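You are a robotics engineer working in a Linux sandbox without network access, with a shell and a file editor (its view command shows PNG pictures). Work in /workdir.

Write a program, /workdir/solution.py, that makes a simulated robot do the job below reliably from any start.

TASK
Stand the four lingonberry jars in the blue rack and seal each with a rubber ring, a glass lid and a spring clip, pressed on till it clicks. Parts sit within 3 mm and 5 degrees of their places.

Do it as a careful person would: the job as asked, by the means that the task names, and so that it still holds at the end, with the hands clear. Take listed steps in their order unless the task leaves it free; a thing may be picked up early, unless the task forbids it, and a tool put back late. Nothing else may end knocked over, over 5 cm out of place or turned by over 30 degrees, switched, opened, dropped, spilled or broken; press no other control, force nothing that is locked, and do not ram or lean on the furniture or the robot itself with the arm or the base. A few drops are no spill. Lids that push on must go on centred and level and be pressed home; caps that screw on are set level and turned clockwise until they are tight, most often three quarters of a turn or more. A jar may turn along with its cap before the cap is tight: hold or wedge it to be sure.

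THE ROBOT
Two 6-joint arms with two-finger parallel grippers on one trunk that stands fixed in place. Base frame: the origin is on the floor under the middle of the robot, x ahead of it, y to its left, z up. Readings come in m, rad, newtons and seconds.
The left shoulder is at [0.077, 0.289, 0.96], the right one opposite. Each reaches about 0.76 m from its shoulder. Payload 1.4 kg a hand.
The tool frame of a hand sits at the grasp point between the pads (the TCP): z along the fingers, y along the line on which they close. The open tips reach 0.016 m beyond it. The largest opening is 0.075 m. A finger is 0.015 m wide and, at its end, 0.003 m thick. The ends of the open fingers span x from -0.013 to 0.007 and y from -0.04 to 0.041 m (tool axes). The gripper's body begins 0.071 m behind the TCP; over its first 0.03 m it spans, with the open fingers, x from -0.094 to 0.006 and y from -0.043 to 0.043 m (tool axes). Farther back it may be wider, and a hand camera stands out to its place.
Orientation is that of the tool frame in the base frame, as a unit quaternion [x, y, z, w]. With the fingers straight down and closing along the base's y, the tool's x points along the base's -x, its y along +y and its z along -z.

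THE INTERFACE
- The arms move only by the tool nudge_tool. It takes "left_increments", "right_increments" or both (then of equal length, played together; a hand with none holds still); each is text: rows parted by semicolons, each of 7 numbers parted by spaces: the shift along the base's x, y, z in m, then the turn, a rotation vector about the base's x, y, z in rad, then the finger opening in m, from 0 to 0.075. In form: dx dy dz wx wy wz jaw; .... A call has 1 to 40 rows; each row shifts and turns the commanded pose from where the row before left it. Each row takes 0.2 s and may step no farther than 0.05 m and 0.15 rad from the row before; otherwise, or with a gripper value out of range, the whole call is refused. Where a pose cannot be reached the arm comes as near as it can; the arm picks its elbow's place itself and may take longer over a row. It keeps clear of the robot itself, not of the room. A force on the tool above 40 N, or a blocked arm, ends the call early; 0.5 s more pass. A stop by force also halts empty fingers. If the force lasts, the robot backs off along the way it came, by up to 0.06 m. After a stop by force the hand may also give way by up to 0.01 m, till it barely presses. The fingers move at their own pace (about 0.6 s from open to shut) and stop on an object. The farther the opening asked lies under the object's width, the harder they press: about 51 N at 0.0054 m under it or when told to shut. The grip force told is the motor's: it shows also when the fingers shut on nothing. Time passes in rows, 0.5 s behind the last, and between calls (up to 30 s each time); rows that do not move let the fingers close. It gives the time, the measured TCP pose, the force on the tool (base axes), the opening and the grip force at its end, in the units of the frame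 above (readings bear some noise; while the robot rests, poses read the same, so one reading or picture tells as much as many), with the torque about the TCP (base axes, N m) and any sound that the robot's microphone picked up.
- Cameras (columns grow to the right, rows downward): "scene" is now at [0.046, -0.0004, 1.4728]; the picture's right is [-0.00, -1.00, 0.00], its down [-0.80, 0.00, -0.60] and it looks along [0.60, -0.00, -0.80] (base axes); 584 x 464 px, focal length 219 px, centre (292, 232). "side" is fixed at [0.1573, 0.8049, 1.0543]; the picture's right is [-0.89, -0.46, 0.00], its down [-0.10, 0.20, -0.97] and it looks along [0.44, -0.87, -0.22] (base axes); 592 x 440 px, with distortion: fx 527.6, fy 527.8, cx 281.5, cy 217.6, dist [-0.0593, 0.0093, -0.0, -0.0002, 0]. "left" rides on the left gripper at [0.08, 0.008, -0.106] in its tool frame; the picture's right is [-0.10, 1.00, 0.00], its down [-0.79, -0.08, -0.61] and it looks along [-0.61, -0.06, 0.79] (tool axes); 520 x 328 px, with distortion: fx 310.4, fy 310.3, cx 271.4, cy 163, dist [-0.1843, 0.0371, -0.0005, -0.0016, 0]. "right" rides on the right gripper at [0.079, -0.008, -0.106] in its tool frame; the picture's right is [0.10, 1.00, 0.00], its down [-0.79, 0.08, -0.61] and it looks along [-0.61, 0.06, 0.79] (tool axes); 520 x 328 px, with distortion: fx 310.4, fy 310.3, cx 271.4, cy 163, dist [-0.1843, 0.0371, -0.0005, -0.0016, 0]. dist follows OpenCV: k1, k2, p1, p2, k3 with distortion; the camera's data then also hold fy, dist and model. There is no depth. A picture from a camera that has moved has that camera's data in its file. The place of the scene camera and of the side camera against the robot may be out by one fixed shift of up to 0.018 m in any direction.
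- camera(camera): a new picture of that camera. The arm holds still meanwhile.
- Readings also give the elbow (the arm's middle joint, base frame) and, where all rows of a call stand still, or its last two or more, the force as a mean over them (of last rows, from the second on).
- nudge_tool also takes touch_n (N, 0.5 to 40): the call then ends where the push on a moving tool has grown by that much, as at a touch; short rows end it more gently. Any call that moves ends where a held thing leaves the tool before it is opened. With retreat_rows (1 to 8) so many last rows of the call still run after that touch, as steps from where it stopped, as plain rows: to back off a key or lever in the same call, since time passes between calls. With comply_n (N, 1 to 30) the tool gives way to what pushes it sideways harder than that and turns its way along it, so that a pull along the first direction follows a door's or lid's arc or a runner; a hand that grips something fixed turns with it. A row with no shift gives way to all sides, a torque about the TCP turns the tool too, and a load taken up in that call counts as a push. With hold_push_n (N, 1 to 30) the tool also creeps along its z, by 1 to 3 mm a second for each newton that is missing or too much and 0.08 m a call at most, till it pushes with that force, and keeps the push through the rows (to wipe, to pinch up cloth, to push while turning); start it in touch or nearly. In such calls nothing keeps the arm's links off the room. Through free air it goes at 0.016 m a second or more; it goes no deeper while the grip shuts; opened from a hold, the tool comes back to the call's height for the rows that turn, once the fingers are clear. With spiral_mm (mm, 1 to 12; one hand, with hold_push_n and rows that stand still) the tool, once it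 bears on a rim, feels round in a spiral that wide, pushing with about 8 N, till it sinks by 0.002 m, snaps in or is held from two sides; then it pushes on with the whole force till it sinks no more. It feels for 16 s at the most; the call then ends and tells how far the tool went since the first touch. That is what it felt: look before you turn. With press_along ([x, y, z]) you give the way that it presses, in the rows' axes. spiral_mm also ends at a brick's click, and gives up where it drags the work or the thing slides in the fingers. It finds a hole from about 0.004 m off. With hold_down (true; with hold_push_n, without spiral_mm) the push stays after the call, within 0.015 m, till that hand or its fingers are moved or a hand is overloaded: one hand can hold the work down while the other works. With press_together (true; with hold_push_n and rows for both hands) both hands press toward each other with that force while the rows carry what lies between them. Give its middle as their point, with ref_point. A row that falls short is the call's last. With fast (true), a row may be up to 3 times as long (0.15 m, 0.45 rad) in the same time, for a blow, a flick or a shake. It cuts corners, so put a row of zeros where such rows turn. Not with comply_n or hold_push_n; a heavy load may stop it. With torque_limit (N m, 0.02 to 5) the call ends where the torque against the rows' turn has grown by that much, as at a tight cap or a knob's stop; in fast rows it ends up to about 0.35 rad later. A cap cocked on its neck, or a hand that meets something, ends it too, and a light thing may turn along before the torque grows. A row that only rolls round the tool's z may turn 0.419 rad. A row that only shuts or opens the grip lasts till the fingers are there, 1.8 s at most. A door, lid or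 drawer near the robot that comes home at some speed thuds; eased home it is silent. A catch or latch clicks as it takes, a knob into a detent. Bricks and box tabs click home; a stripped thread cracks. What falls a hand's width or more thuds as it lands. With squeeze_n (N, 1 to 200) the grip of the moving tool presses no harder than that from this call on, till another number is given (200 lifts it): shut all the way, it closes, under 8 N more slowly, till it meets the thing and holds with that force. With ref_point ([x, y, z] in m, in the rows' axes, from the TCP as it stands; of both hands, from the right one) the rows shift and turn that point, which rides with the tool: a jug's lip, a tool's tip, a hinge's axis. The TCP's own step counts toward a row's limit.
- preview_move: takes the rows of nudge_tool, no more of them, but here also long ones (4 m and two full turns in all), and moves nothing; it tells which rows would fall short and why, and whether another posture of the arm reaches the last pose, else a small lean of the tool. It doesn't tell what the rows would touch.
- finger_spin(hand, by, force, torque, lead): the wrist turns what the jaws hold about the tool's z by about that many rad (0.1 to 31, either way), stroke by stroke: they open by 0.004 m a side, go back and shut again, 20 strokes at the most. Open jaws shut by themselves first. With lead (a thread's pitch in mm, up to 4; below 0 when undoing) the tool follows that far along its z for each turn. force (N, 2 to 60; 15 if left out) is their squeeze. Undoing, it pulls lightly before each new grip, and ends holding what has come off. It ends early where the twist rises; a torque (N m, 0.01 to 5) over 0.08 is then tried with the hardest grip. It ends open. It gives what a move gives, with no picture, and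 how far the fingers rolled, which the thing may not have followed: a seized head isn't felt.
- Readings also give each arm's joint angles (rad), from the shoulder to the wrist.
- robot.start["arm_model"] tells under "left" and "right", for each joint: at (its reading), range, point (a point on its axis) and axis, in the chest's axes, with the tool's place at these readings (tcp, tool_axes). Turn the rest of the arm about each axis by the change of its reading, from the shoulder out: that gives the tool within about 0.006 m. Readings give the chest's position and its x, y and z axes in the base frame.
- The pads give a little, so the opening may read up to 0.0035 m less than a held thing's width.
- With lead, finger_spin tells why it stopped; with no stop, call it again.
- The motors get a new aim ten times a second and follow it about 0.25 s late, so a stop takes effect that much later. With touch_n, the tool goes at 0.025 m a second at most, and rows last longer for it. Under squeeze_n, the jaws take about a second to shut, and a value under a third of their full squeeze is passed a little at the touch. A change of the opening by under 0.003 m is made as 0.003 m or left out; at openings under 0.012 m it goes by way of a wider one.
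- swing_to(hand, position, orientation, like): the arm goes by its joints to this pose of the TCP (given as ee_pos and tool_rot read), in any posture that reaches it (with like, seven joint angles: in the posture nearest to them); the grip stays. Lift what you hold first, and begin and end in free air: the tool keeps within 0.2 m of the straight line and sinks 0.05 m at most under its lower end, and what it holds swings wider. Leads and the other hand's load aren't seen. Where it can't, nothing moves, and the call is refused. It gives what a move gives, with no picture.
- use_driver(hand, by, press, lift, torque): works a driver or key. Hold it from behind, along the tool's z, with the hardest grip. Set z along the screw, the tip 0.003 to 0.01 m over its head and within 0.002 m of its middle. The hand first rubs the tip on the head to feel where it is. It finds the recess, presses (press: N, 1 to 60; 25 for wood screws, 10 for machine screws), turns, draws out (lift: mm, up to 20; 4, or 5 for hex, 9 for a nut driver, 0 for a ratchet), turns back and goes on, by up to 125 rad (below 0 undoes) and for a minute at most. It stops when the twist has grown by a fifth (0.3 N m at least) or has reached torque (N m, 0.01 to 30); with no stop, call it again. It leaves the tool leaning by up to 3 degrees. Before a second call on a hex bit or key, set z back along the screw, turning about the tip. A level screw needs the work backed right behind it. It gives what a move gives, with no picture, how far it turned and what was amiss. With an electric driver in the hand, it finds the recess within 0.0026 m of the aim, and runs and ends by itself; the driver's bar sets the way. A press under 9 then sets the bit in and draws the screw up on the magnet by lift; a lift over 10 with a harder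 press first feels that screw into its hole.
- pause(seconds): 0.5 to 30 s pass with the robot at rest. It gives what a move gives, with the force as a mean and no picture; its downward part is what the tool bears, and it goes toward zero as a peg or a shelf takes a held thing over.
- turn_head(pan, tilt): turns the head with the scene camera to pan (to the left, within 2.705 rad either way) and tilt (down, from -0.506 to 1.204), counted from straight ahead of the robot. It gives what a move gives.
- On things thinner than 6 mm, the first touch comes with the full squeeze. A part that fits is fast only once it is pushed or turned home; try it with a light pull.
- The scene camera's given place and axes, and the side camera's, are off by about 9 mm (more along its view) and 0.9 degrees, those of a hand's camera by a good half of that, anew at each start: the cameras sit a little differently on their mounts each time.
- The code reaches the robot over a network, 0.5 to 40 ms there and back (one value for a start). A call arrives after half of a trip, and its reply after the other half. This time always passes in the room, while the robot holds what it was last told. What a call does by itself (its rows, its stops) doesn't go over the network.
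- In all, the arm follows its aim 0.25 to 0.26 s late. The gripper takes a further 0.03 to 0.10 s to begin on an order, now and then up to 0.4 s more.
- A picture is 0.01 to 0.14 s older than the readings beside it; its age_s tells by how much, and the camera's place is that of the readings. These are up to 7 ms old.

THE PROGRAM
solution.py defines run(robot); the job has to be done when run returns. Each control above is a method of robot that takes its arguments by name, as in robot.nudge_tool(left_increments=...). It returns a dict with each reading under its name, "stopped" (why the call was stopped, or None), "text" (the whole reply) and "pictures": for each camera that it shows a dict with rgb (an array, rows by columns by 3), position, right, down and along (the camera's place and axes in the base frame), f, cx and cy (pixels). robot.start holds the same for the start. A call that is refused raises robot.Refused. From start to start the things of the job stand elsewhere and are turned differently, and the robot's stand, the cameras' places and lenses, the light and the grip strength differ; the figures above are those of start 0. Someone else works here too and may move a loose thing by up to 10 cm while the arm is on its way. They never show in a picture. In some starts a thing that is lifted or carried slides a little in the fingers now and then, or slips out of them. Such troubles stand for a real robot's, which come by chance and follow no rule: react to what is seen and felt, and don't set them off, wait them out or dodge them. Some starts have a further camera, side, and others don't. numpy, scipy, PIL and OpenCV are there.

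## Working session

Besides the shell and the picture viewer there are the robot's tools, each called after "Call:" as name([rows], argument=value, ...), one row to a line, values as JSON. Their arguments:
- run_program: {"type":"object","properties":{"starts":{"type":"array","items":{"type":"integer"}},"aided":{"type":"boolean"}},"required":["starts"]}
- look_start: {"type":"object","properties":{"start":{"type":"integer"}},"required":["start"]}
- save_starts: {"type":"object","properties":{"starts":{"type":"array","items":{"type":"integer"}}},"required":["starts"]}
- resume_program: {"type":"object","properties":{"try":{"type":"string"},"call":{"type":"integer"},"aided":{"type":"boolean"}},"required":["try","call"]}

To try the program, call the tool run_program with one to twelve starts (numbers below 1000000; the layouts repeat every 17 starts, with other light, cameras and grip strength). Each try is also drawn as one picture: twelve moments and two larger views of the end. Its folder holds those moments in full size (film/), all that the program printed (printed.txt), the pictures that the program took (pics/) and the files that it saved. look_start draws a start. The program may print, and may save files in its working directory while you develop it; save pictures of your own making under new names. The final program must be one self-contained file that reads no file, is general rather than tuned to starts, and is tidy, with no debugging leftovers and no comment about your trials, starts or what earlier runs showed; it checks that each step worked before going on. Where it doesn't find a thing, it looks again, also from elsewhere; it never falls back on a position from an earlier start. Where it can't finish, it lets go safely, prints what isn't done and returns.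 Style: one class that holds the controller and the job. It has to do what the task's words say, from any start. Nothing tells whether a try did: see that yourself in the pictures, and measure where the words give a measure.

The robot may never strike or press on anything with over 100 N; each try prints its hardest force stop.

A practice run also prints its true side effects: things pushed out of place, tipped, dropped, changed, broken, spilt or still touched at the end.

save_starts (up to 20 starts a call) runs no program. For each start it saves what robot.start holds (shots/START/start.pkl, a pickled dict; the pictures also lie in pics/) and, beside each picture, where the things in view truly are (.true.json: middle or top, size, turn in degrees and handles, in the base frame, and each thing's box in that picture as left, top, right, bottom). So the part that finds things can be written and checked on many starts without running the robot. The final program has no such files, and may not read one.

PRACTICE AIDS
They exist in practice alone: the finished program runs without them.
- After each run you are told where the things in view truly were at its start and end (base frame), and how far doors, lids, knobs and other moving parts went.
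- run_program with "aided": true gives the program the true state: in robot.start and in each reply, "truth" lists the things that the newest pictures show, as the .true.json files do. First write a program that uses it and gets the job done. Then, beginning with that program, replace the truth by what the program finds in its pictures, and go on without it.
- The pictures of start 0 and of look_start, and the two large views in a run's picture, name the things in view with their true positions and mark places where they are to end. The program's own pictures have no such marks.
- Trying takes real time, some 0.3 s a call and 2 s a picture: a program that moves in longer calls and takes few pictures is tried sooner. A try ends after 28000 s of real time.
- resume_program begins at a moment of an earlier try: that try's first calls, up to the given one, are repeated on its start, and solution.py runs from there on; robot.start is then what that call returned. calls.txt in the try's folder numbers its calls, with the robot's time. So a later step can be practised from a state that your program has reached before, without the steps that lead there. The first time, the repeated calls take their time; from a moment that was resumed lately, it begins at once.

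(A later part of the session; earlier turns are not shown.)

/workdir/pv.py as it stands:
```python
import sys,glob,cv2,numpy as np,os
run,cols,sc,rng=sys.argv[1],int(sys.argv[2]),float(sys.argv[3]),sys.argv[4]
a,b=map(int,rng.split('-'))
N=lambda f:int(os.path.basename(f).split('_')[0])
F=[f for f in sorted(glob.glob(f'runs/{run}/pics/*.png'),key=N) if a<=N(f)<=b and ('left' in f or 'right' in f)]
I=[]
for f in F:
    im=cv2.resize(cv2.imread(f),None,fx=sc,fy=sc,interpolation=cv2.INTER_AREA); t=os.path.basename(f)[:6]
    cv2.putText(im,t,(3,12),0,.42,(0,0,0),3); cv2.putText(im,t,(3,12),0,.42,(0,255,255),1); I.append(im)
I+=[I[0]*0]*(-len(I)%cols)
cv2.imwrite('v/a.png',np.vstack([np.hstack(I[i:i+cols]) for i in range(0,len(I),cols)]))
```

View /workdir/runs/102_start152883/film.png

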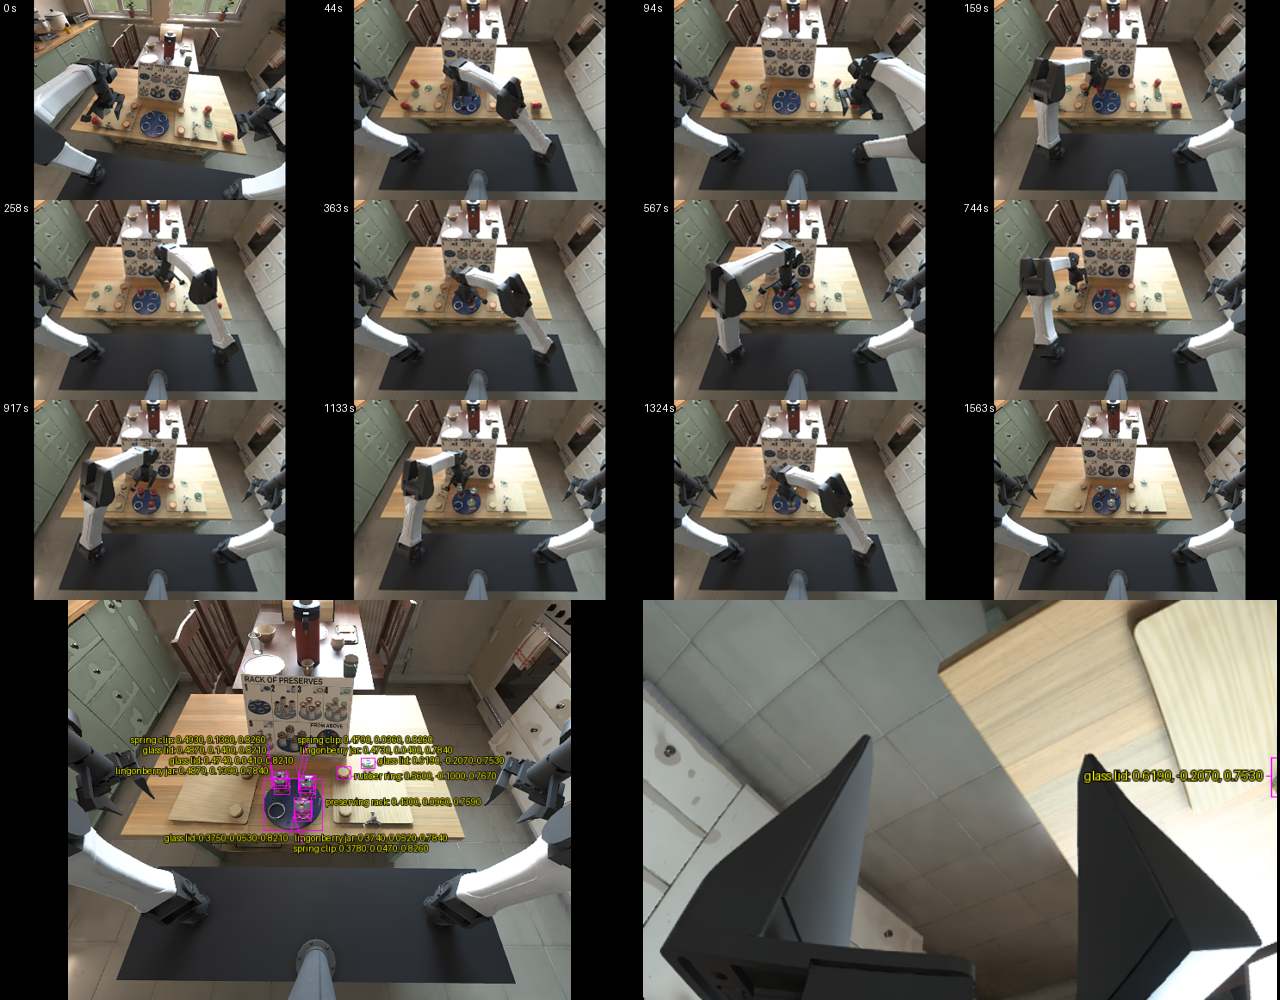

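```bash
cd /workdir && python3 pv.py 102_start152883 4 0.65 94-172 && sed -n 88,165p runs/102_start152883/calls.txt | tr '\n' ';'
```

```text
88 131.2 s nudge_tool;89 131.9 s swing_to;90 134.4 s nudge_tool;91 134.4 s camera;92 135.8 s nudge_tool;93 139.2 s nudge_tool;94 140.9 s nudge_tool;95 141.8 s nudge_tool;96 142.7 s nudge_tool;97 142.7 s camera;98 147.0 s nudge_tool;99 147.7 s swing_to;100 150.2 s nudge_tool;101 150.2 s camera;102 152.9 s nudge_tool;103 153.6 s swing_to;104 156.3 s nudge_tool;105 158.6 s nudge_tool;106 158.6 s camera;107 161.9 s nudge_tool;108 164.3 s nudge_tool;109 166.6 s nudge_tool;110 169.1 s nudge_tool;111 170.0 s nudge_tool;112 171.2 s nudge_tool;113 172.7 s nudge_tool;114 173.4 s swing_to;115 175.7 s nudge_tool;116 175.7 s camera;117 180.6 s nudge_tool;118 181.4 s swing_to;119 183.7 s nudge_tool;120 183.7 s camera;121 187.8 s nudge_tool;122 187.8 s camera;123 191.2 s nudge_tool;124 192.9 s nudge_tool;125 193.8 s nudge_tool;126 194.7 s nudge_tool;127 194.8 s camera;128 197.7 s nudge_tool;129 198.4 s swing_to;130 199.5 s nudge_tool;131 200.7 s nudge_tool;132 202.5 s nudge_tool;133 203.3 s swing_to;134 204.0 s nudge_tool;135 204.0 s camera;136 206.3 s nudge_tool;137 207.0 s swing_to;138 207.8 s nudge_tool;139 207.8 s camera;140 212.4 s nudge_tool;141 213.2 s swing_to;142 213.9 s nudge_tool;143 213.9 s camera;144 219.2 s nudge_tool;145 220.1 s swing_to;146 222.0 s nudge_tool;147 222.7 s swing_to;148 223.5 s nudge_tool;149 223.5 s camera;150 231.9 s nudge_tool;151 232.6 s swing_to;152 234.9 s nudge_tool;153 234.9 s camera;154 237.1 s nudge_tool;155 237.8 s swing_to;156 240.3 s nudge_tool;157 242.7 s nudge_tool;158 242.7 s camera;159 244.1 s nudge_tool;160 247.4 s nudge_tool;161 249.1 s nudge_tool;162 250.0 s nudge_tool;163 251.0 s nudge_tool;164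 251.0 s camera;165 254.9 s nudge_tool;
```

View /workdir/v/a.png

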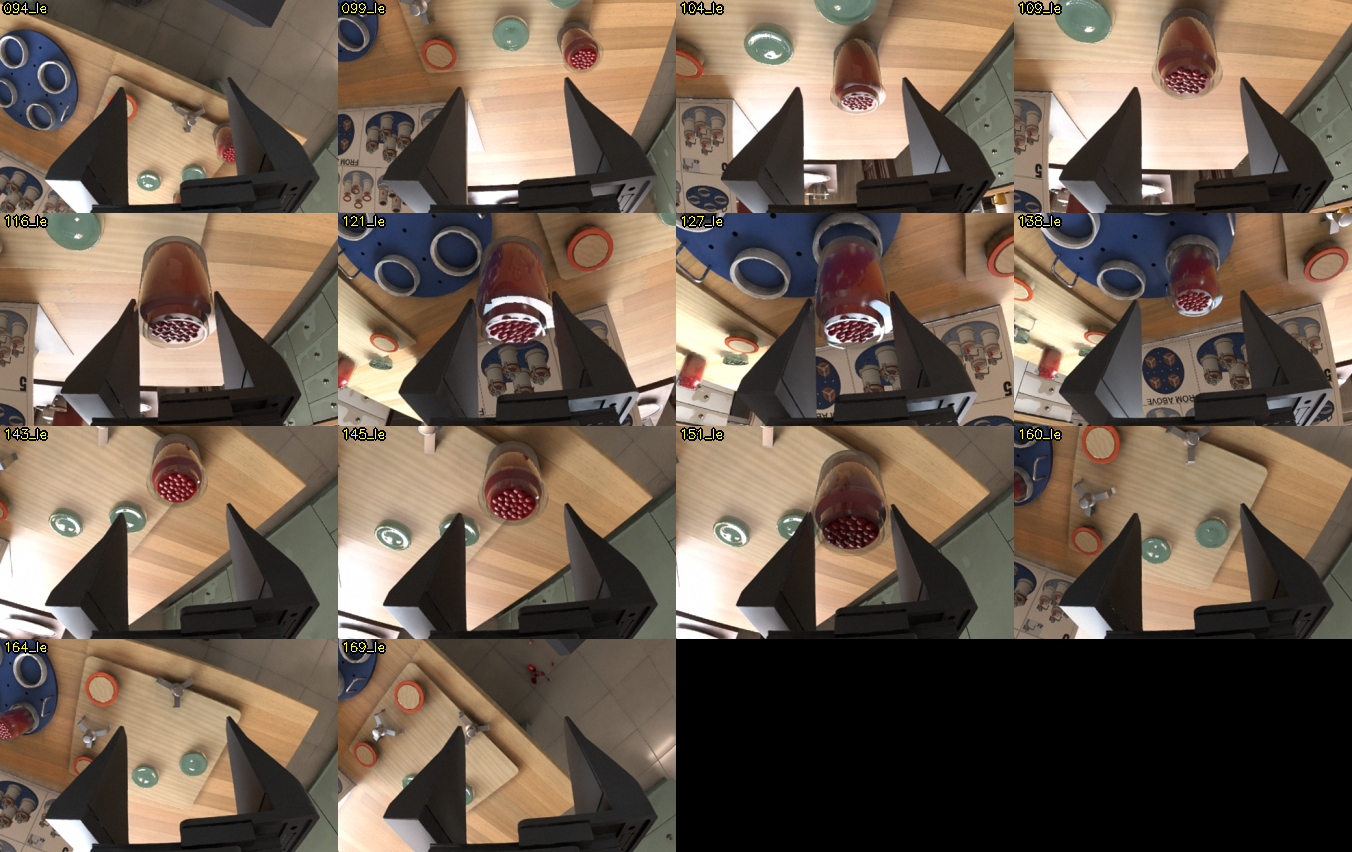

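```bash
cd /workdir && wc -l src/* solution.py && cat src/d_take.py
```

```text
   577 src/a_base.py
   319 src/b_vis.py
   380 src/c_arm.py
   171 src/d_find.py
   161 src/d_plan.py
   237 src/d_take.py
   152 src/d_zput.py
   142 src/d_zzjob.py
  2139 solution.py
  4278 total

    # ------------------------------------------------------------ taking a part

    def plan_again(self, move):
        """Plans the grasp for where the part is now known to be, and gives its pose."""
        arm, thing = move.arm, move.thing
        if is_lying(thing):
            cost, pose = self.lying_grasp(arm, thing)
        else:
            takes, puts = self.take_options(arm, thing), self.put_options(arm, thing.kind, move.well)
            best = self.best_move(arm, thing, move.well, takes, puts)
            move.yaw, move.lean, move.side = best.yaw, best.lean, best.side
            cost, pose = best.cost, self.take_pose(thing, move.yaw, move.lean, move.side)
        if cost > AWKWARD and is_on_peg(thing) and not is_stuck(thing):
            thing.missed = True
            return self.plan_again(move)
        if cost > AWKWARD:
            raise RuntimeError(f"there is no good way to take the {thing.kind}")
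        return pose

    def look_over(self, arm, thing, pose):
        """Looks at a loose part from just over a grasp or, failing that, from above."""
        arm.jaw = OPEN
        if is_lying(thing) or not self.sight_again(arm, self.look_near(arm, *pose, points_of(thing)), thing, 0.02):
            if not self.look_for(arm, thing):
                raise RuntimeError(f"the {thing.kind} is not where it was")

    def close_look(self, move):
        """Looks at the part until the picture and the planned grasp agree. Gives the grasp's pose."""
        thing, pose = move.thing, self.plan_again(move)
        for _ in range(3):
            self.look_over(move.arm, thing, pose)
            earlier, pose = pose, self.plan_again(move)
            if is_stuck(thing) or (np.linalg.norm(pose[0] - earlier[0]) < 0.02
                                   and np.linalg.norm(turn_between(earlier[1], pose[1])) < 22 * DEG):
                break
        return pose

    def reach_over(self, arm, position, frame, opening, depth):
        """Brings the hand to a pose but for this much along the fingers."""
        arm.jaw = opening
        over = self.raised(arm, (position - frame[:, 2] * depth, frame), 0)[0]
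        if np.linalg.norm(turn_between(arm.aim[1], frame)) > 5 * DEG or apart(arm.aim[0], over) > 0.03:
            self.check(arm, self.travel(arm, *self.raised(arm, (over - frame[:, 2] * 0.015, frame), 0)))
        self.steady(arm, over, frame, 0.002)

    def reach_in(self, arm, position):
        """Brings the fingers round something, first sideways and then along their own length."""
        start, along = arm.aim[0], arm.aim[1][:, 2]
        over = position + along * ((start - position) @ along)
        if np.linalg.norm(over - start) > 0.002:
            self.glide(arm, over, fade=FADE[-2:])
        self.check(arm, self.glide(arm, position, fade=FADE[2:]))
        if np.linalg.norm(self.pose(arm)[0] - position) > 0.0145:
            raise RuntimeError("something is in the fingers' way")

    def aim_again(self, arm, thing):
        """Looks at a part from just over the grasp. Gives how far it lies from where it was thought to be, or None."""
        view = self.picture(arm)
        _, position, frame = slide_over(view, OUTLINE[thing.kind], [(thing.position, thing.frame)], 0.012)[0]
        found = fit_part([view], thing.kind, position, frame, [0.005, 0.005, 0.0005, 0.01, 0.01, 0.05])
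        if found.score < PARTS[thing.kind].shown or not has_colour(view, found):
            return None
        shift = flat(top_of(found) - top_of(thing))
        thing.position = thing.position + shift
        thing.inverted |= thing.kind == "lid" and shows_hollow(view, thing)
        return shift

    def pinch_lightly(self, arm):
        """Closes the fingers on a ring till they press with a few newtons."""
        opening = RING_PINCH
        for _ in range(4):
            self.grip(arm, opening + 0.0035)
            self.grip(arm, opening)
            force = self.reading[arm.name + "_grasp_force"]
            if 0.7 < force < 6.5:
                break
            if force < 30:
                opening += 0.0002 * np.sign(force - 3)

    def loosen(self, move):
        """Lifts a ring off its seat and leaves it hanging aslant on the peg, so that a finger gets inside it.
        The ring is rigid round the peg and soft above it, and only a light pinch gets it from one to the other."""
        def pinch():
            along = low if tilt_of(ring.frame) < HANG - 10 * DEG else unit(flat(ring.frame[:, 2]))
            return self.pinch_pose([arm], peg_of(ring), -0.012, along, self.obstacles(ring))[1:]

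        arm, ring, low = move.arm, move.thing, -move.side * across(move.yaw)
        position, frame = pinch()
        self.look_over(arm, ring, (position + UP * 0.012, frame))
        if not is_stuck(ring):
            return
        position, frame = pinch()
        low = frame[:, 1] * np.sign(frame[:, 1] @ (low - 3 * flat(ring.frame[:, 2])))
        self.reach_over(arm, position, frame, OPEN, 0.024)
        self.reach_in(arm, position)
        self.pinch_lightly(arm)
        self.slide(arm, UP * 0.012, 0.0021)
        self.slide(arm, UP * (position[2] + 0.021 - arm.aim[0][2]), 0.003)
        self.slide(arm, low * HANG_SHIFT, 0.0031)
        self.grip(arm, OPEN)
        self.slide(arm, UP * 0.015)
        (ring.position, ring.frame), ring.missed = hanging(peg_of(ring), low), False

    def take(self, move):
        """Picks a part up. A jar that lies on its side is only stood up. A lid is only turned over if it looks upside
        down, or keeps being refused by its seat."""
        arm, thing, part = move.arm, move.thing, PARTS[move.thing.kind]
        self.make_way(arm)
        for _ in range(4):
            if is_stuck(thing):
                self.loosen(move)
            position, frame = self.close_look(move)
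            if not is_stuck(thing):
                break
        thing.tried.append(move.yaw)
        if is_stuck(thing):
            raise RuntimeError("the ring doesn't come off its seat")
        self.reach_over(arm, position, frame, part.approach, part.hover + 0.01)
        shift = self.aim_again(arm, thing)
        if shift is None and len(thing.tried) % 2:
            raise RuntimeError(f"the {thing.kind} is not where it was")
        thing.missed = True
        self.reach_in(arm, position if shift is None else position + shift)
        position, frame = self.pose(arm)
        offset = (thing.position - position) @ frame
        self.grip(arm, 0, 5 if is_lying(thing) else part.force)
        arm.load = Record(thing=thing, position=offset * (1, abs(move.side), 1), frame=frame.T @ thing.frame,
                          grasp=(position, frame))
        if self.opening(arm) < part.widths[0]:
            self.grip(arm, part.approach)
            raise RuntimeError(f"the fingers have missed the {thing.kind} or its middle")
        self.check(arm)
        if thing.kind == "clip":
            self.grip(arm, 0)
        if is_lying(thing):
            self.rise(arm, 0.08, 0.007)
            return self.stand_up(arm)
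        self.rise(arm, 0.05, 0.02)
        self.see_load(arm, self.picture(arm), 0, 42 if thing.kind == "jar" else 0)
        thing.missed = False
        if thing.kind in ("jar", "lid") and is_level(thing.frame) and not self.on_rack(thing.position):
            self.vacated.append(thing.position)
        if thing.kind == "lid" and (thing.inverted or thing.refusals >= 10):
            self.turn_over(move)

    def see_load(self, arm, view, margin=0.05, swing=0):
        """Finds how the load lies in the hand. It stays between the pads, but may have slid and turned a little there,
        or swung by so many degrees. A new pose has to fit the picture better than the known one by a margin."""
        def rating(found):
            aside = 0 if kind == "ring" else max(abs(top_of(found)[1]) - 0.002, 0)
            beyond = max(found.position[2] + found.frame[2, 2] * BODY[kind][:, 2].max() - FINGER[5, 2], 0)
            return found.score - min(10 * np.linalg.norm(top_of(found) - top_of(known)), 0.1) - 20 * (aside + beyond)

        load, kind = arm.load, arm.load.thing.kind
        self.check(arm)
        tool, tool_frame = view.tool
        rolls, outline = np.array(PARTS[kind].rolls) * DEG, held_jar_outline if kind == "jar" else OUTLINE[kind]
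        spread = [0.004, 0.003 if rolls.any() else 0.001, 0.004, max(rolls.max() / 3, 0.02), 0.1, 0.05]
        pitches = np.union1d(PARTS[kind].pitches, np.arange(-swing, swing + 1, 7)) * DEG
        turns = [turn(Y * pitch) @ turn(X * roll) for pitch, roll in product(pitches, rolls)]
        pivot = top_of(changed(load, kind=kind)) if kind == "jar" else PAD
        poses = [(tool + tool_frame @ (pivot + each @ (load.position - pivot)) - UP * drop,
                  tool_frame @ each @ load.frame) for each, drop in product(turns, (-0.006, 0, 0.005, 0.01))]
        in_hand = changed(view, origin=arm.mount[0], axes=arm.mount[1])
        options = [fit_part([in_hand], kind, (position - tool) @ tool_frame, tool_frame.T @ frame, spread, outline)
                   for _, position, frame in slide_over(view, outline, poses, 0.008)[:2 + 2 * len(rolls)]]
        options.append(fit_part([in_hand], kind, load.position, load.frame, spread, outline))
        known = fit_part([in_hand], kind, load.position, load.frame, [1e-5] * 6, outline)
        found = max(options, key=rating)
        if found.score > max(0.6 * PARTS[kind].sure, known.score + margin * (3 if kind == "ring" else 1)):
            load.position, load.frame = found.position, found.frame
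        return changed(found, known=known.score)

    def stand_up(self, arm):
        """A jar that is held lightly by its flange swings until friction stops it, some way off upright. Turning the
        hand on beyond that sets how it hangs in the hand; then a firm grip keeps it so. It is stood on the table, which
        forgives more tilt than a well does, to be taken from there like the others."""
        jar = arm.load.thing
        for turns in range(4):
            self.see_load(arm, self.picture(arm), 0, 112)
            held_at = np.arctan2(-arm.load.frame[0, 2], -arm.load.frame[2, 2])
            if turns == 3 or (-15 * DEG < held_at < 40 * DEG and self.free_place(arm)[0] < 8):
                break
            position, frame = self.pose(arm)
            lag = abs(np.arcsin(frame @ arm.load.frame[:, 2] @ unit(np.cross(frame[:, 1], UP))))
            wound = np.clip(20 * DEG - lag * np.sign(held_at - 20 * DEG), -35 * DEG, 50 * DEG)
            position = flat(shoulder(arm.side)) + 0.4 * unit(flat(position - shoulder(arm.side))) + UP * 0.91
            poses = [(position, hand_frame(bearing(arm.side, position), lean))
                     for lean in np.linspace(wound, 15 * DEG, 10)]
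            self.check(arm, self.travel(arm, *max(poses, key=lambda pose: min(self.slack(arm, *pose), 0))))
        self.grip(arm, 0, PARTS["jar"].force)
        self.see_load(arm, self.picture(arm), 0, 42)
        cost, place, yaw = self.free_place(arm)
        if cost > AWKWARD:
            raise RuntimeError("there is no place to stand the jar on")
        self.set_down(arm, *self.put_pose(arm, place, yaw))
        jar.tried = []

    def take_across(self, arm, meeting, load):
        """Closes a hand on the lid that the other one holds up. The lid is looked for as if it lay level."""
        def pose(shift):
            return meeting.place + meeting.frame @ (meeting.grasp + shift), meeting.frame @ meeting.hand

        arm.jaw = OPEN
        self.check(arm, self.travel(arm, *pose(UP * 0.06)))
        self.steady(arm, *pose(UP * 0.04), 0.002)
        view = self.picture(arm)
        view.origin, view.axes = (view.origin - meeting.place) @ meeting.frame + UP, meeting.frame.T @ view.axes
        found = locate(view, "lid", [(UP * (1 + rise), np.eye(3)) for rise in (-0.01, 0, 0.01)], 0.025)
        if found.score < PARTS["lid"].shown:
            raise RuntimeError("the other hand doesn't see the lid")
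        self.reach_in(arm, pose(found.position - UP)[0])
        self.grip(arm, 0, PARTS["lid"].force)
        if not self.holds(changed(arm, load=load)):
            raise RuntimeError("the other hand has missed the lid")

    def turn_over(self, move):
        """Passes a lid that is upside down to the other hand, which sets it on the table the right way up."""
        arm, other, lid = move.arm, self.arms[move.arm.side > 0], move.thing
        meeting = self.meeting(arm, other)
        load = meeting and Record(thing=lid, position=-meeting.grasp @ meeting.hand, frame=meeting.hand.T)
        cost, place, yaw = self.free_place(changed(other, load=load)) if load else (np.inf, None, 0.0)
        if cost > AWKWARD or meeting.slack < 0.05:
            raise RuntimeError("there is no good way to turn the lid over")
        self.check(arm, self.travel(arm, *meeting.offer))
        self.steady(arm, *meeting.offer, 0.002)
        if self.attempt(self.take_across, other, meeting, load):
            arm.load, other.load, move.arm = None, load, other
            load.grasp, lid.position, lid.frame = self.put_pose(other, place, yaw), place, np.eye(3)
        empty = self.arms[move.arm.side > 0]
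        self.grip(empty, OPEN)
        self.slide(empty, -0.05 * empty.aim[1][:, 2])
        if empty is other:
            raise RuntimeError("the lid isn't turned over")
        lid.tried, lid.refusals, lid.inverted = [], 0, False
        self.put_back(other)
```

```bash
cd /workdir && cat src/c_arm.py
```

```text
# ---------------------------------------------------------------- the controller and the job

class Preserver:
    def __init__(self, robot):
        self.robot = robot
        self.reading = robot.start
        self.heard = ""
        self.stage = None
        self.rack = None
        self.rack_sightings = []
        self.things = []
        self.pegs = []
        self.vacated = []
        self.unseen = np.zeros(SPOTS.shape[:2])
        self.surveys = 0
        self.wells = [Record(place=place, stack=[], failures=0) for place in well_places()]
        self.arms = [self.make_arm("left", 1), self.make_arm("right", -1)]

    def make_arm(self, name, side):
        arm = Record(name=name, side=side, flaws=np.zeros(15), bias=np.zeros(6), jaw=OPEN, load=None, parked=False,
                     anchored=False)
        position, frame = arm.command = arm.aim = self.measured(arm)
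        view = arm.blank = make_view(self.robot.start["pictures"][name])
        arm.mount = (view.origin - position) @ frame, frame.T @ view.axes
        return arm

    # ------------------------------------------------------------ moving

    def measured(self, arm):
        return np.array(self.reading[arm.name + "_ee_pos"]), from_quaternion(self.reading[arm.name + "_tool_rot"])

    def joints(self, arm):
        return inverse(arm.side, *self.measured(arm))[0]

    def pose(self, arm):
        """Where the tool truly is, as far as the arm's flaws are known."""
        return true_pose(arm.side, self.joints(arm), arm.flaws)

    def opening(self, arm):
        return self.reading[arm.name + "_gripper_width"]

    def motor_angles(self, arm, position, frame):
        q = inverse(arm.side, position - arm.flaws[12:], frame)[0]
        return q - joint_errors(arm.side, q, arm.flaws)

    def slack(self, arm, position, frame):
        """How far, in about rad, a pose lies within the arm's reach; below zero it lies outside."""
        q, stretch = inverse(arm.side, position - arm.flaws[12:], frame)
        q = q - joint_errors(arm.side, q, arm.flaws)
        return min(np.min(q - JOINT_LOW) - 0.04, np.min(JOINT_HIGH - q) - 0.04, 7 * (stretch - 0.007))

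    def anchor(self, arm):
        """Rows count from the commanded pose, which no reading tells and which shifts where the arm falls short of it.
        So it is set anew, to where the arm stands, after each stop and each long move."""
        position, orientation = self.reading[arm.name + "_ee_pos"], self.reading[arm.name + "_tool_rot"]
        like = self.reading[arm.name + "_joint angles"]
        with suppress(self.robot.Refused):
            self.reading = self.robot.swing_to(hand=arm.name, position=position, orientation=orientation, like=like)
            arm.command, arm.anchored = (np.array(position), from_quaternion(orientation)), not self.reading["stopped"]

    def send(self, arm, targets, jaws=None, **options):
        """Plays one row for each set of motor angles. Tells whether all of them ran."""
        if not arm.anchored:
            self.anchor(arm)
        rows, arm.parked = [], False
        position, frame = arm.command
        for q, jaw in zip(targets, jaws or [arm.jaw] * len(targets)):
            new_position, new_frame = forward(arm.side, q)
            step = np.r_[new_position - position, turn_between(frame, new_frame)]
            parts = int(max(np.linalg.norm(step[:3]) / 0.049, np.linalg.norm(step[3:]) / 0.148)) + 1
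            rows += [" ".join(f"{value:.6f}" for value in (*step / parts, jaw))] * parts
            position, frame, arm.jaw = new_position, new_frame, jaw
        for first in range(0, len(rows), 40):
            options[arm.name + "_increments"] = ";".join(rows[first:first + 40])
            self.reading = self.robot.nudge_tool(**options)
            self.heard += "".join(line for line in self.reading["text"].splitlines() if line.startswith("heard"))
            if self.reading["stopped"] or "out of reach" in self.reading["text"]:
                arm.command, arm.aim, arm.anchored = self.measured(arm), self.pose(arm), False
                return False
        arm.command = position, frame
        return True

    def grip(self, arm, jaw, force=200):
        return self.send(arm, [inverse(arm.side, *arm.command)[0]], [jaw], squeeze_n=force)

    def line(self, arm, position, frame, step):
        """Motor angles along the straight line from the present aim to a new one."""
        start, start_frame = arm.aim
        rotation = turn_between(start_frame, frame)
        count = int(max(np.linalg.norm(position - start) / step, np.linalg.norm(rotation) / 0.08)) + 1
        arm.aim = position, frame
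        return [self.motor_angles(arm, start + (position - start) * share, turn(rotation * share) @ start_frame)
                for share in np.arange(1, count + 1) / count]

    def glide(self, arm, position, frame=None, step=0.005, fade=FADE):
        """A precise straight move. A small dither keeps the joints from sticking, and fades out at the end."""
        path = self.line(arm, position, arm.aim[1] if frame is None else frame, step)
        shake, sizes = dither(arm.side, path[-1]), (1.15,) * len(path) + fade + (0,)
        path += path[-1:] * (len(sizes) - len(path))
        return self.send(arm, [q + arm.bias + shake * size * (-1) ** i for i, (q, size) in enumerate(zip(path, sizes))])

    def pushed(self, arm, path):
        """The path from the present reading, with each moving joint led by its dead band."""
        lead = np.abs(dither(arm.side, path[0])) * np.clip((path[-1] - path[0]) / 0.002, -1, 1)
        return [q + arm.bias + 0.8 * lead for q in path[1:]]

    def slide(self, arm, shift, step=0.015):
        """A smooth straight move without dither."""
        start = self.motor_angles(arm, *arm.aim)
        return self.send(arm, self.pushed(arm, [start] + self.line(arm, arm.aim[0] + shift, arm.aim[1], step)))

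    def sweep(self, arm, poses):
        """Motor angles through these poses, even in the joints and short enough for one row each."""
        corners = [self.motor_angles(arm, *pose) for pose in poses]
        path = []
        for first, second in zip(corners, corners[1:]):
            (start, start_frame), (end, end_frame) = forward(arm.side, first), forward(arm.side, second)
            turned = max(np.linalg.norm(turn_between(start_frame, end_frame)), np.abs(second - first).max())
            count = int(max(np.linalg.norm(end - start) / 0.035, turned / 0.13)) + 1
            path += [first + (second - first) * i / count for i in range(1, count + 1)]
        return path

    def raised(self, arm, pose, height):
        """The pose lifted to at least this height, and drawn toward the arm's own circle as far as needed."""
        position, frame = pose
        position = flat(position) + UP * max(position[2], height)
        outward = unit(flat(position - shoulder(arm.side)))
        inward = outward * np.sign(apart(position, shoulder(arm.side)) - 0.3)
        for back in np.arange(0, 0.15, 0.01):
            if self.slack(arm, position - inward * back, frame) > 0:
                return position - inward * back, frame
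        return pose

    def travel(self, arm, position, frame):
        """A quick move through free air, as low as the things on the table allow."""
        start, goal = arm.aim, (position, frame)
        obstacles = self.obstacles()
        wanted = min([0.025] + [self.room(arm, *pose, obstacles) - 0.002 for pose in (start, goal)])
        options = []
        for height in np.arange(min(start[0][2], position[2]), 1.01, 0.015).tolist() + [1.01]:
            corners = [start, self.raised(arm, start, height), self.raised(arm, goal, height), goal]
            path = self.sweep(arm, corners)
            poses = [true_pose(arm.side, q, arm.flaws) for q in path]
            room = min(self.room(arm, *pose, obstacles)
                       - min(0.025, wanted + 0.5 * min(apart(pose[0], start[0]), apart(pose[0], position)))
                       for pose in poses)
            options.append((room, path))
            if room >= 0:
                break
        arm.aim = goal
        path = max(options, key=lambda option: option[0])[1]
        done = self.send(arm, [q + arm.bias for q in path])
        arm.anchored = False
        return done

    def park(self, arm):
        position = np.array([0.27, 0.46 * arm.side, 0.99])
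        arm.parked = arm.parked or self.travel(arm, position, hand_frame(bearing(arm.side, position), 0))

    def make_way(self, arm):
        """Parks the other arm."""
        self.park(self.arms[arm.side > 0])

    def holds(self, arm):
        if arm.load is None:
            return False
        narrowest, widest = PARTS[arm.load.thing.kind].widths
        return 0.91 * narrowest < self.opening(arm) < widest

    def check(self, arm, done=True):
        """Gives up the present move if the load is gone or the arm was stopped."""
        if arm.load and not self.holds(arm):
            raise RuntimeError(f"the {arm.load.thing.kind} is not in the hand")
        if not done:
            raise RuntimeError(f"the arm was stopped: {self.reading['stopped'] or 'out of reach'}")

    def steady(self, arm, position, frame, tolerance=0.001):
        """Glides to a pose in free air until the readings agree with it. What is left between them is made up for in
        later moves."""
        for _ in range(3):
            self.check(arm, self.glide(arm, position, frame, 0.008))
            lag = self.motor_angles(arm, position, frame) - self.joints(arm)
            arm.bias = np.clip(arm.bias + 0.8 * lag, -0.03, 0.03)
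            error = np.linalg.norm((self.pose(arm)[0] - position) * (1, 1, 0.6))
            if error < tolerance:
                return
        if error > 0.008:
            arm.bias, arm.anchored = np.zeros(6), False
            raise RuntimeError("the arm doesn't get to where it is sent")

    def rise(self, arm, height, step):
        """Lifts the hand straight up, drawing it in where the arm would not reach."""
        self.check(arm, self.slide(arm, UP * 0.02, min(step, 0.012)))
        position = self.raised(arm, arm.aim, arm.aim[0][2] + height - 0.02)[0]
        self.check(arm, self.slide(arm, position - arm.aim[0], step))

    # ------------------------------------------------------------ room for the hand

    def obstacles(self, *without):
        """Upright cylinders (x, y, radius, top) for the hand to keep clear of, save these things and their pegs."""
        found = [(*shoulder(arm.side)[:2], 0.065, 1.05) for arm in self.arms]
        if self.rack and all(apart(thing.position, self.rack.position) > PLATE_RADIUS for thing in without):
            found.append((*self.rack.position[:2], PLATE_RADIUS, PLATE + 0.034))
        found += [(*peg[:2], 0.024, ON_PUCK + 0.005) for peg in self.pegs
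                  if not any(is_on_peg(thing) and apart(thing.position, peg) < 0.03 for thing in without)]
        without += tuple(arm.load.thing for arm in self.arms if arm.load)
        for thing in self.things:
            if not any(thing is other for other in without):
                points = points_of(thing)
                middle = points.mean(0)
                found.append((*middle[:2], np.linalg.norm((points - middle)[:, :2], axis=1).max(), points[:, 2].max()))
        return np.array(found)

    def room(self, arm, position, frame, obstacles, opening=None):
        """The least gap to the obstacles, the boards and the robot's base plate: of the hand as it is, with its load,
        or of the bare hand at a given opening."""
        points = [HAND] + finger_points(arm.jaw if opening is None else opening)
        if arm.load and opening is None:
            points.append(arm.load.position + BODY[arm.load.thing.kind] @ arm.load.frame.T)
        points = position + np.vstack(points) @ frame.T
        beside = np.linalg.norm(points[:, None, :2] - obstacles[:, :2], axis=2) - obstacles[:, 2]
        gaps = np.maximum(beside, points[:, 2:] - obstacles[:, 3])
        return min(gaps.min(), np.maximum(points[:, 0] - BASE_FRONT, points[:, 2] - BASE_TOP).min(),
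                   points[:len(HAND), 2].min() - BOARD)

    # ------------------------------------------------------------ looking

    def picture(self, arm):
        """A picture of the hand's camera, placed in the room by the arm's true pose."""
        view = make_view(self.robot.camera(camera=arm.name)["pictures"][arm.name])
        view.joints, view.opening = self.joints(arm), self.opening(arm)
        return self.placed(arm, view)

    def placed(self, arm, view):
        position, frame = view.tool = true_pose(arm.side, view.joints, arm.flaws)
        view.origin, view.axes = position + frame @ arm.mount[0], frame @ arm.mount[1]
        view.hidden = np.zeros_like(view.hidden)
        for points in finger_points(view.opening) + [PALM]:
            paint(view.hidden, view, position + points @ frame.T)
        view.hidden = cv2.dilate(view.hidden, np.ones((9, 9), np.uint8))
        return view

    def masked(self, arm, view, things=()):
        """The picture without the robot's base plate, the hand's load and these things."""
        rows, columns = view.hidden.shape
        grid = np.dstack(np.meshgrid(np.arange(4, columns, 8), np.arange(4, rows, 8)))
        plate = on_level(view, grid, min(BASE_TOP - 0.03, view.origin[2]))[..., 0] < BASE_FRONT
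        hidden = cv2.resize(plate.astype(np.uint8), (columns, rows), interpolation=cv2.INTER_NEAREST)
        for thing in things:
            paint(hidden, view, points_of(thing))
        for piece in PIECES[arm.load.thing.kind] if arm.load else ():
            paint(hidden, view, view.tool[0] + (arm.load.position + piece @ arm.load.frame.T) @ view.tool[1].T)
        return changed(view, hidden=view.hidden | cv2.dilate(hidden, np.ones((5, 5), np.uint8)))

    def toward(self, arm, view, place):
        """The picture without the load and the things that stand between the camera and a place."""
        return self.masked(arm, view, [thing for thing in self.things if apart(thing.position, place) > 0.045
                                       and apart(thing.position, view.origin) < apart(place, view.origin)
                                       and not (arm.load and thing is arm.load.thing)])

    def look_near(self, arm, position, frame, points):
        """Takes a picture of some points from near a pose and turned like it, so that the arm's errors are the same."""
        obstacles, options = self.obstacles(), []
        for shift in product((0, 0.04), (0, -0.04, 0.04, -0.075, 0.075), (-0.065, -0.1, -0.135), (0, 0.035)):
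            look = self.raised(arm, (position + frame @ shift[:3] + UP * shift[3], frame), 0)
            if self.slack(arm, *look) > 0:
                view = self.placed(arm, changed(arm.blank, joints=self.motor_angles(arm, *look), opening=arm.jaw))
                view = self.toward(arm, view, points.mean(0))
                shown = in_sight(view, project(view, points)).mean()
                options.append((8 * np.linalg.norm(look[0] - position) - 2.5 * shown
                                - 100 * min(self.room(arm, *look, obstacles), 0.022), look))
        if not options:
            raise RuntimeError("there is no place to look from")
        look = min(options, key=lambda option: option[0])[1]
        self.check(arm, self.travel(arm, *look))
        self.steady(arm, *look, np.inf)
        return self.picture(arm)

    def vantage(self, arm, target, distance, yaw, lean):
        """The pose from which the target shows above the fingertips in the hand's picture."""
        frame = hand_frame(bearing(arm.side, target) + yaw, lean)
        origin, axes = arm.mount
        return target - frame @ (origin + distance * unit(axes[:, 2] - 0.22 * axes[:, 1])), frame

    def look_at(self, arm, target, distance, yaw=0.0, lean=0.0, lowest=0.86):
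        """Takes a picture of a place, from as near to the wished yaw and lean as the arm can get."""
        self.make_way(arm)
        options = []
        obstacles = self.obstacles()
        for more_yaw in np.arange(-90, 91, 15) * DEG:
            for more_lean in np.arange(-30, 41, 5) * DEG:
                for farther in (0, 0.03, 0.06, 0.1):
                    position, frame = self.vantage(arm, target, distance + farther, yaw + more_yaw, lean + more_lean)
                    cost = abs(more_yaw) + 2 * abs(more_lean) + 8 * farther
                    if position[2] >= lowest and self.slack(arm, position, frame) > 0:
                        options.append((cost, position, frame))
        for _, position, frame in sorted(options, key=lambda option: option[0]):
            eye = position + frame @ arm.mount[0]
            edge = eye[0] + (target[0] - 0.05 - eye[0]) * max(eye[2] - BASE_TOP, 0) / (eye[2] - target[2])
            if edge > BASE_FRONT and self.room(arm, position, frame, obstacles) > 0.03:
                self.travel(arm, position, frame)
                self.grip(arm, arm.jaw)
                return self.picture(arm)
        return None

    # ------------------------------------------------------------ calibration

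    def find_fingers(self, arm, views):
        """Finds how the camera truly sits on the hand, from where the open fingers show."""
        view = changed(views[0], rgb=np.max([view.rgb for view in views], 0), origin=arm.mount[0], axes=arm.mount[1],
                       hidden=np.zeros_like(views[0].hidden))
        found = align([view], finger_outline(OPEN), np.zeros(3), np.eye(3), [0.008] * 6,
                      (40, 30, 20, 14, 8, 5, 3, 2, 2))
        if found.fit > 0.6:
            arm.mount = (view.origin - found.position) @ found.frame, found.frame.T @ view.axes
        return found.fit > 0.6

    def calibrate(self):
        """Fits both arms' flaws, and the rack's place, to all sightings of the rack."""
        def rack_pose(x):
            return np.array([x[30], x[31], PLATE]), turn(UP * x[32])

        def residual(x):
            rack, rack_frame = rack_pose(x)
            errors = []
            for arm, q, offset, relative in self.rack_sightings:
                position, frame = true_pose(arm.side, q, x[:15] if arm.side > 0 else x[15:30])
                camera = frame @ arm.mount[1]
                seen = turn(UP * round(turn_between(camera @ relative, rack_frame)[2] / (np.pi / 2)) * np.pi / 2)
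                seen = seen @ camera @ relative
                errors += [(position + frame @ arm.mount[0] + camera @ offset - rack) / MM,
                           np.cross(rack_frame.T, seen.T).sum(0) / 2 / 0.004]
            return np.concatenate(errors)

        spread = np.r_[np.tile([0.03] * 6 + [0.05] * 6 + [0.005] * 3, 2), 1, 1, 1]
        x = np.r_[self.arms[0].flaws, self.arms[1].flaws, self.rack.position[:2], yaw_of(self.rack.frame)]
        for scale in (30, 5, 1, 1):
            x = solve(residual, x, spread, scale, 1)
        self.rack.position, self.rack.frame = rack_pose(x)
        for arm, flaws in zip(self.arms, (x[:15], x[15:30])):
            aim = self.motor_angles(arm, *arm.aim)
            arm.flaws = flaws
            arm.aim = true_pose(arm.side, aim, flaws)

    def learn_arm(self, arm):
        """Looks at the rack from several postures to learn how far the arm truly lies from its readings."""
        fingers_found, views, count = False, [], 0
        postures = [(0, 0, 0.33), (45, -10, 0.3), (-45, 10, 0.3), (0, 25, 0.33), (0, -15, 0.3), (20, 10, 0.36),
                    (-20, 0, 0.36), (30, -15, 0.4), (-30, 15, 0.4), (60, 10, 0.33), (-60, -10, 0.33)]
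        for yaw, lean, distance in postures:
            view = self.look_at(arm, self.rack.position, distance, yaw * DEG, lean * DEG, 0.88 if count else 0.92)
            if view is None:
                continue
            views.append(view)
            if len(views) <= 3 or not fingers_found:
                fingers_found = self.find_fingers(arm, views)
            found = find_rack(self.placed(arm, view), self.rack.position)
            if found:
                if not self.rack_sightings:
                    self.rack.frame = turn(UP * yaw_of(found.frame))
                self.rack_sightings.append((arm, view.joints, (found.position - view.origin) @ view.axes,
                                            view.axes.T @ found.frame))
                self.calibrate()
                count += 1
            if count >= 4 and fingers_found:
                return
        if count < 2 or not fingers_found:
            raise RuntimeError(f"the {arm.name} hand's camera doesn't show the rack and the fingers well enough")

    def spot_rack(self):
        """Finds the rack's rough place with the head's camera."""
        for pan, tilt in ((0, 1.05), (0.3, 1.2), (-0.3, 1.2), (0, 0.85)):
            self.reading = self.robot.turn_head(pan=pan, tilt=tilt)
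            middle = blue_disc(make_view(self.robot.camera(camera="scene")["pictures"]["scene"]), X * 0.4, 0.45)
            if middle is not None:
                self.rack = Record(position=middle, frame=np.eye(3))
                return
        raise RuntimeError("the rack can't be seen")
```

```bash
cd /workdir && cat src/d_zput.py src/d_zzjob.py
```

```text
    # ------------------------------------------------------------ putting a part in its place

    def sight_seat(self, arm, view, well):
        """Where the load's seat is as seen in this picture, or None."""
        kind = arm.load.thing.kind
        if kind != "jar":
            jar = self.sight_jar(arm, view, well)
            return jar and jar.position + UP * (PARTS[kind].seat - PARTS["jar"].seat)
        rack = self.sight_rack(arm, view)
        if rack:
            self.move_rack(rack.position, rack.frame)
        return rack and rack.position + rack.frame @ well.place + UP * (PARTS["jar"].seat - PLATE)

    def find_seat(self, arm, well):
        """Looks at a well from near the pose that puts the load there. Gives the seat and the yaw for that pose."""
        kind = arm.load.thing.kind
        for _ in range(3):
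            self.make_way(arm)
            seat = self.seat(well, kind)
            cost, yaw = self.put_cost(arm, seat, self.obstacles(*well.stack))
            if cost > AWKWARD:
                raise RuntimeError(f"the {kind} can't be brought to its place as it lies in the hand")
            position, frame = self.put_pose(arm, seat, yaw)
            if kind == "jar":
                rims = [self.seat(each, kind) + circle(8, RIM_OUTER, 0.01)
                        for each in self.wells + [well] if not each.stack]
                lean = min(angle_between(-UP, frame[:, 2]), 10 * DEG)
                view = self.look_near(arm, position + UP * 0.03, hand_frame(yaw, lean), np.vstack(rims))
            else:
                view = self.look_near(arm, position, frame, flat(seat) + cylinder(0.029, 0.77, 0.82))
            self.see_load(arm, view)
            seat = self.sight_seat(arm, view, well)
            if seat is not None:
                return seat, yaw
            self.find_rack_again()
        raise RuntimeError(f"the place for the {kind} can't be seen")

    def lower(self, arm, position, frame, seat):
        """Brings the load down from over its seat, and tells whether it got there. Fingertips that reach below the load
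        stop it that much higher. A ring is held just over the jar's neck, where the inner finger would land."""
        part = PARTS[arm.load.thing.kind]
        overhang = max(seat[2] - tips_height(position, frame), 0)
        if arm.load.thing.kind == "ring":
            self.steady(arm, position + UP * (NECK_TOP - part.seat + overhang + 0.002), frame, 0.0007)
            return True
        self.steady(arm, position + UP * (part.hover - 0.008), frame)
        self.check(arm, self.glide(arm, position - UP * 0.005, step=0.004, fade=FADE[-2:]))
        reached = self.pose(arm)[0]
        return reached[2] - position[2] < max(part.caught, overhang + 0.003) and apart(reached, position) < 0.008

    def put(self, arm, well):
        """Sets the load on its seat and lets go. Where it is caught on the way down, or a clip doesn't click, it is
        lifted and tried a little to one side."""
        def seated():
            pose = self.put_pose(arm, seat, yaw)
            if self.room(arm, *pose, self.obstacles(*well.stack), part.approach) < -0.004:
                raise RuntimeError(f"the {thing.kind} has turned too far in the hand")
            return pose

        thing, part = arm.load.thing, PARTS[arm.load.thing.kind]
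        self.heard = ""
        seat, yaw = self.find_seat(arm, well)
        position, frame = seated()
        self.check(arm, self.travel(arm, *self.raised(arm, (position, frame), position[2] + part.hover + 0.015)))
        for aside in (0 * X, 0 * X, X, -X, Y, -Y):
            self.steady(arm, position + UP * part.hover, frame, 0.002)
            view = self.picture(arm)
            self.see_load(arm, view)
            seen = self.sight_seat(arm, view, well)
            if seen is not None and apart(seen, seat) < 0.007:
                seat = seen
            if thing.kind == "clip" and not has_colour(view, well.stack[-1]):
                well.failures += 1
                raise RuntimeError("the lid has come off its jar")
            position, frame = seated()
            down = self.lower(arm, position + turn(UP * yaw) @ aside * 0.6 * min(part.caught, 0.007), frame, seat)
            if down and (thing.kind != "clip" or self.press(arm)):
                break
            thing.refusals += 1
            self.check(arm, self.slide(arm, UP * (position[2] + part.hover - arm.aim[0][2])))
        else:
            raise RuntimeError(f"the {thing.kind} doesn't go down onto its seat")
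        thing.position, thing.frame = seat, levelled(self.pose(arm)[1] @ arm.load.frame)
        self.let_go(arm, part.approach)
        thing.clicked = "snap" in self.heard

    def press(self, arm):
        """Pushes straight down, each time harder, until the clip clicks or the hand slides aside, and tells whether it
        has clicked. Each joint is commanded as far beyond its angle as the push bends it, and eased off before the call
        ends, or the arm would count as blocked."""
        start = self.pose(arm)[0]
        for force in range(12, 50, 4):
            q, ramp = self.joints(arm), list(range(4, force, 4))
            bend, shake = -pad_moves(arm.side, q)[:, 2] / STIFFNESS, dither(arm.side, q)
            pushes = ramp + [force] * 4 + ramp[::-1]
            path = [q + arm.bias + bend * push + shake * (-1) ** i for i, push in enumerate(pushes)]
            if "snap" in self.heard or apart(self.pose(arm)[0], start) > 0.008 or not self.send(arm, path):
                break
        self.send(arm, [self.joints(arm) + arm.bias])
        arm.aim = self.pose(arm)
        return "snap" in self.heard

    def let_go(self, arm, opening):
        """Opens the hand and draws it back."""
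        arm.load = None
        self.grip(arm, opening)
        arm.aim = self.pose(arm)
        back = unit(UP - arm.aim[1][:, 2])
        self.slide(arm, self.raised(arm, (arm.aim[0] + back * 0.03, arm.aim[1]), 0)[0] - arm.aim[0], 0.012)
        arm.jaw = OPEN

    def set_down(self, arm, position, frame):
        """Lowers the hand from over this pose, step by step, till the table bears the load, and lets go."""
        thing = arm.load.thing
        self.check(arm, self.travel(arm, *self.raised(arm, (position, frame), position[2] + 0.04)))
        self.steady(arm, position + UP * 0.02, frame, 0.002)
        for height in np.arange(0.008, -0.025, -0.005):
            done = self.glide(arm, position + UP * height, fade=FADE[-2:])
            if not done or self.pose(arm)[0][2] > position[2] + height + 0.004:
                break
        position, frame = self.pose(arm)
        thing.position, thing.frame = position + frame @ arm.load.position, frame @ arm.load.frame
        self.let_go(arm, PARTS[thing.kind].approach)

    def put_back(self, arm):
        """Sets the load down where it came from: level if the arm can do that, or else as it was taken."""
        self.make_way(arm)
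        thing = arm.load.thing
        place = flat(middle_of(thing)) + UP * (BOARD if is_lying(thing) else thing.position[2])
        cost, yaw = self.put_cost(arm, place, self.obstacles(thing, *self.beneath(thing)))
        position, frame = self.put_pose(arm, place, yaw) if cost < AWKWARD else arm.load.grasp
        lowest = ((arm.load.position + BODY[thing.kind] @ arm.load.frame.T) @ frame[2]).min()
        self.set_down(arm, flat(position) + UP * (place[2] - lowest), frame)

    def centre(self, well, thing):
        """A ring or lid that has come down on the jar's neck drops round it when it is pinched together with the
        flange. The fingers go down clear of both. Gives the arm that did it."""
        place, low = self.seat(well, "ring"), flat(thing.frame[:, 2])
        arm, position, frame = self.pinch_pose(self.arms, place, -0.007, unit(low), self.obstacles(thing, *well.stack))
        self.make_way(arm)
        self.reach_over(arm, position, frame, OPEN, 0.042)
        view = self.picture(arm)
        found = locate(view, thing.kind, seated_poses(thing.kind, self.seat(well, thing.kind)), 0.02)
        jar = self.sight_jar(arm, self.masked(arm, view, [found]) if thing.kind == "lid" else view, well)
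        middle = jar.position if jar else found.position
        position = position + flat(middle - place)
        self.reach_in(arm, position + flat(found.position - middle) / 2)
        self.glide(arm, position, fade=FADE[-2:])
        self.grip(arm, 0, 10)
        self.let_go(arm, OPEN)
        return arm

    # ------------------------------------------------------------ the job

    def examine(self, arm, view, well, thing):
        """Finds how a part lies on its well, and gives "seated", "crooked", "inverted" or "missing"."""
        kind, seat = thing.kind, self.seat(well, thing.kind)
        if kind == "jar":
            jar = self.sight_jar(arm, view, well)
            return "seated" if jar and has_colour(view, jar) else "missing"
        view = self.toward(arm, view, seat)
        found = locate(view, kind, seated_poses(kind, seat), 0.02)
        if found.score < PARTS[kind].shown or not has_colour(view, found):
            return "missing"
        self.update(thing, found)
        tilt = tilt_of(found.frame)
        if kind == "lid" and shows_hollow(view, found):
            thing.inverted = True
            return "inverted"
        if kind == "lid":
            lid = at_rest([view], changed(found, frame=np.eye(3)), [seat[2]])
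            jar = self.sight_jar(arm, self.masked(arm, view, [lid]), well)
            off = flat(lid.position - jar.position) if jar else np.zeros(3)
            thing.frame = found.frame if tilt > 13 * DEG else tilt_to(unit(UP + off))
            return "seated" if tilt < 13 * DEG and np.linalg.norm(off) < 0.0035 else "crooked"
        return "seated" if (thing.clicked if kind == "clip" else tilt < 5 * DEG) else "crooked"

    def inspect(self, arm, well, thing):
        """Checks a part that has come down on a well, and centres a crooked ring or lid. If it then sits right, it
        counts as fitted."""
        for pinches in range(5):
            state = "missing"
            if self.on_rack(arm.aim[0]):
                view = self.look_near(arm, arm.aim[0] + 0.03 * arm.aim[1][:, 2], arm.aim[1], points_of(thing))
                state = self.examine(arm, view, well, thing)
            if state == "missing":
                self.find_rack_again()
                view = self.look_at(arm, self.seat(well, "ring"), 0.23, 0, -10 * DEG, 0.9)
                state = self.examine(arm, view, well, thing) if view else state
            if state != "crooked" or thing.kind == "clip" or pinches == 4:
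                break
            arm = self.centre(well, thing)
        if state == "seated":
            thing.well, thing.position = well, self.seat(well, thing.kind)
            well.stack.append(thing)
            needed = [other for other in self.things if not other.well and not self.all_fitted(other.kind)]
            self.things = self.fitted() + needed
        if state == "missing":
            thing.position, thing.frame = self.seat(well, thing.kind), np.eye(3)
            self.lose(thing)

    def recover(self, arm):
        """Frees the hand after a move that went wrong. A part that has slipped out is looked for under the hand."""
        if self.holds(arm) and self.attempt(self.put_back, arm):
            return
        load, place = arm.load, flat(self.pose(arm)[0])
        if load or tips_height(*self.pose(arm)) < NECK_TOP + 0.04:
            self.let_go(arm, PARTS[load.thing.kind].approach if load else arm.jaw)
        if load and apart(place, load.grasp[0]) > 0.04:
            load.thing.position, load.thing.frame = place + UP * BOARD, np.eye(3)
            if not self.on_rack(place):
                self.look_for(arm, load.thing)

    def attempt(self, step, *arguments):
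        """Runs a step, and tells whether it went through."""
        try:
            step(*arguments)
            return True
        except (RuntimeError, self.robot.Refused) as trouble:
            self.report(trouble)
            return False

    def fit_one(self, move):
        """Brings one part to its well. A part that stays on another part is checked where it lies. Where a well keeps
        refusing its part, what is already on it is checked again."""
        taken = self.attempt(self.take, move)
        arm, thing, well = move.arm, move.thing, move.well
        carried = taken and bool(arm.load)
        if not taken or (carried and not self.attempt(self.put, arm, well)):
            well.failures += carried and self.holds(arm)
            self.attempt(self.recover, arm)
        under = [each for each in self.wells if len(each.stack) == len(well.stack) and thing.position[2] > PLATE + 0.045
                 and apart(thing.position, self.seat(each, thing.kind)) < 0.025]
        if under or (carried and self.on_rack(thing.position)):
            self.attempt(self.inspect, arm, (under + [well])[0], thing)
        elif well.failures >= 2 and well.stack:
            below = well.stack.pop()
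            below.well, well.failures = None, 0
            self.attempt(self.inspect, arm, well, below)

    def report(self, text):
        print(text)

    def prepare(self):
        """Finds the rack, calibrates both arms on it, and looks over the table."""
        for arm in self.arms:
            self.park(arm)
        self.spot_rack()
        for arm in self.arms:
            self.learn_arm(arm)
            self.expect(self.rack.position + Y * 0.33 * arm.side, 0.2)
        self.search(PARTS, 12)

    def fit_all(self, level, kind):
        """Gives each well that is ready for it a part of this kind."""
        self.stage, searches = kind, 2
        for _ in range(16):
            wells = [well for well in self.wells if len(well.stack) == level]
            if not wells:
                return
            self.search([kind], 4 * (len(wells) == len(self.wells)))
            move = self.next_move(kind, wells)
            if move:
                self.fit_one(move)
            elif searches:
                searches -= 1
                self.look_again(kind)
            else:
                return

    def work(self):
        """Fits all jars, then all rings, lids and clips. A second round makes up for what the first one has left."""
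        self.prepare()
        for level, kind in 2 * list(enumerate(PARTS)):
            self.fit_all(level, kind)

    def finish(self):
        """Leaves the hands empty and clear, and tells what isn't done."""
        for arm in self.arms:
            if arm.load:
                self.attempt(self.recover, arm)
            self.attempt(self.park, arm)
        for number, well in enumerate(self.wells, 1):
            lacking = list(PARTS)[len(well.stack):]
            self.report(f"Well {number}: " + (f"not done, it lacks {', '.join(lacking)}" if lacking else "jar sealed"))


def run(robot):
    preserver = Preserver(robot)
    try:
        preserver.attempt(preserver.work)
    finally:
        preserver.finish()
```

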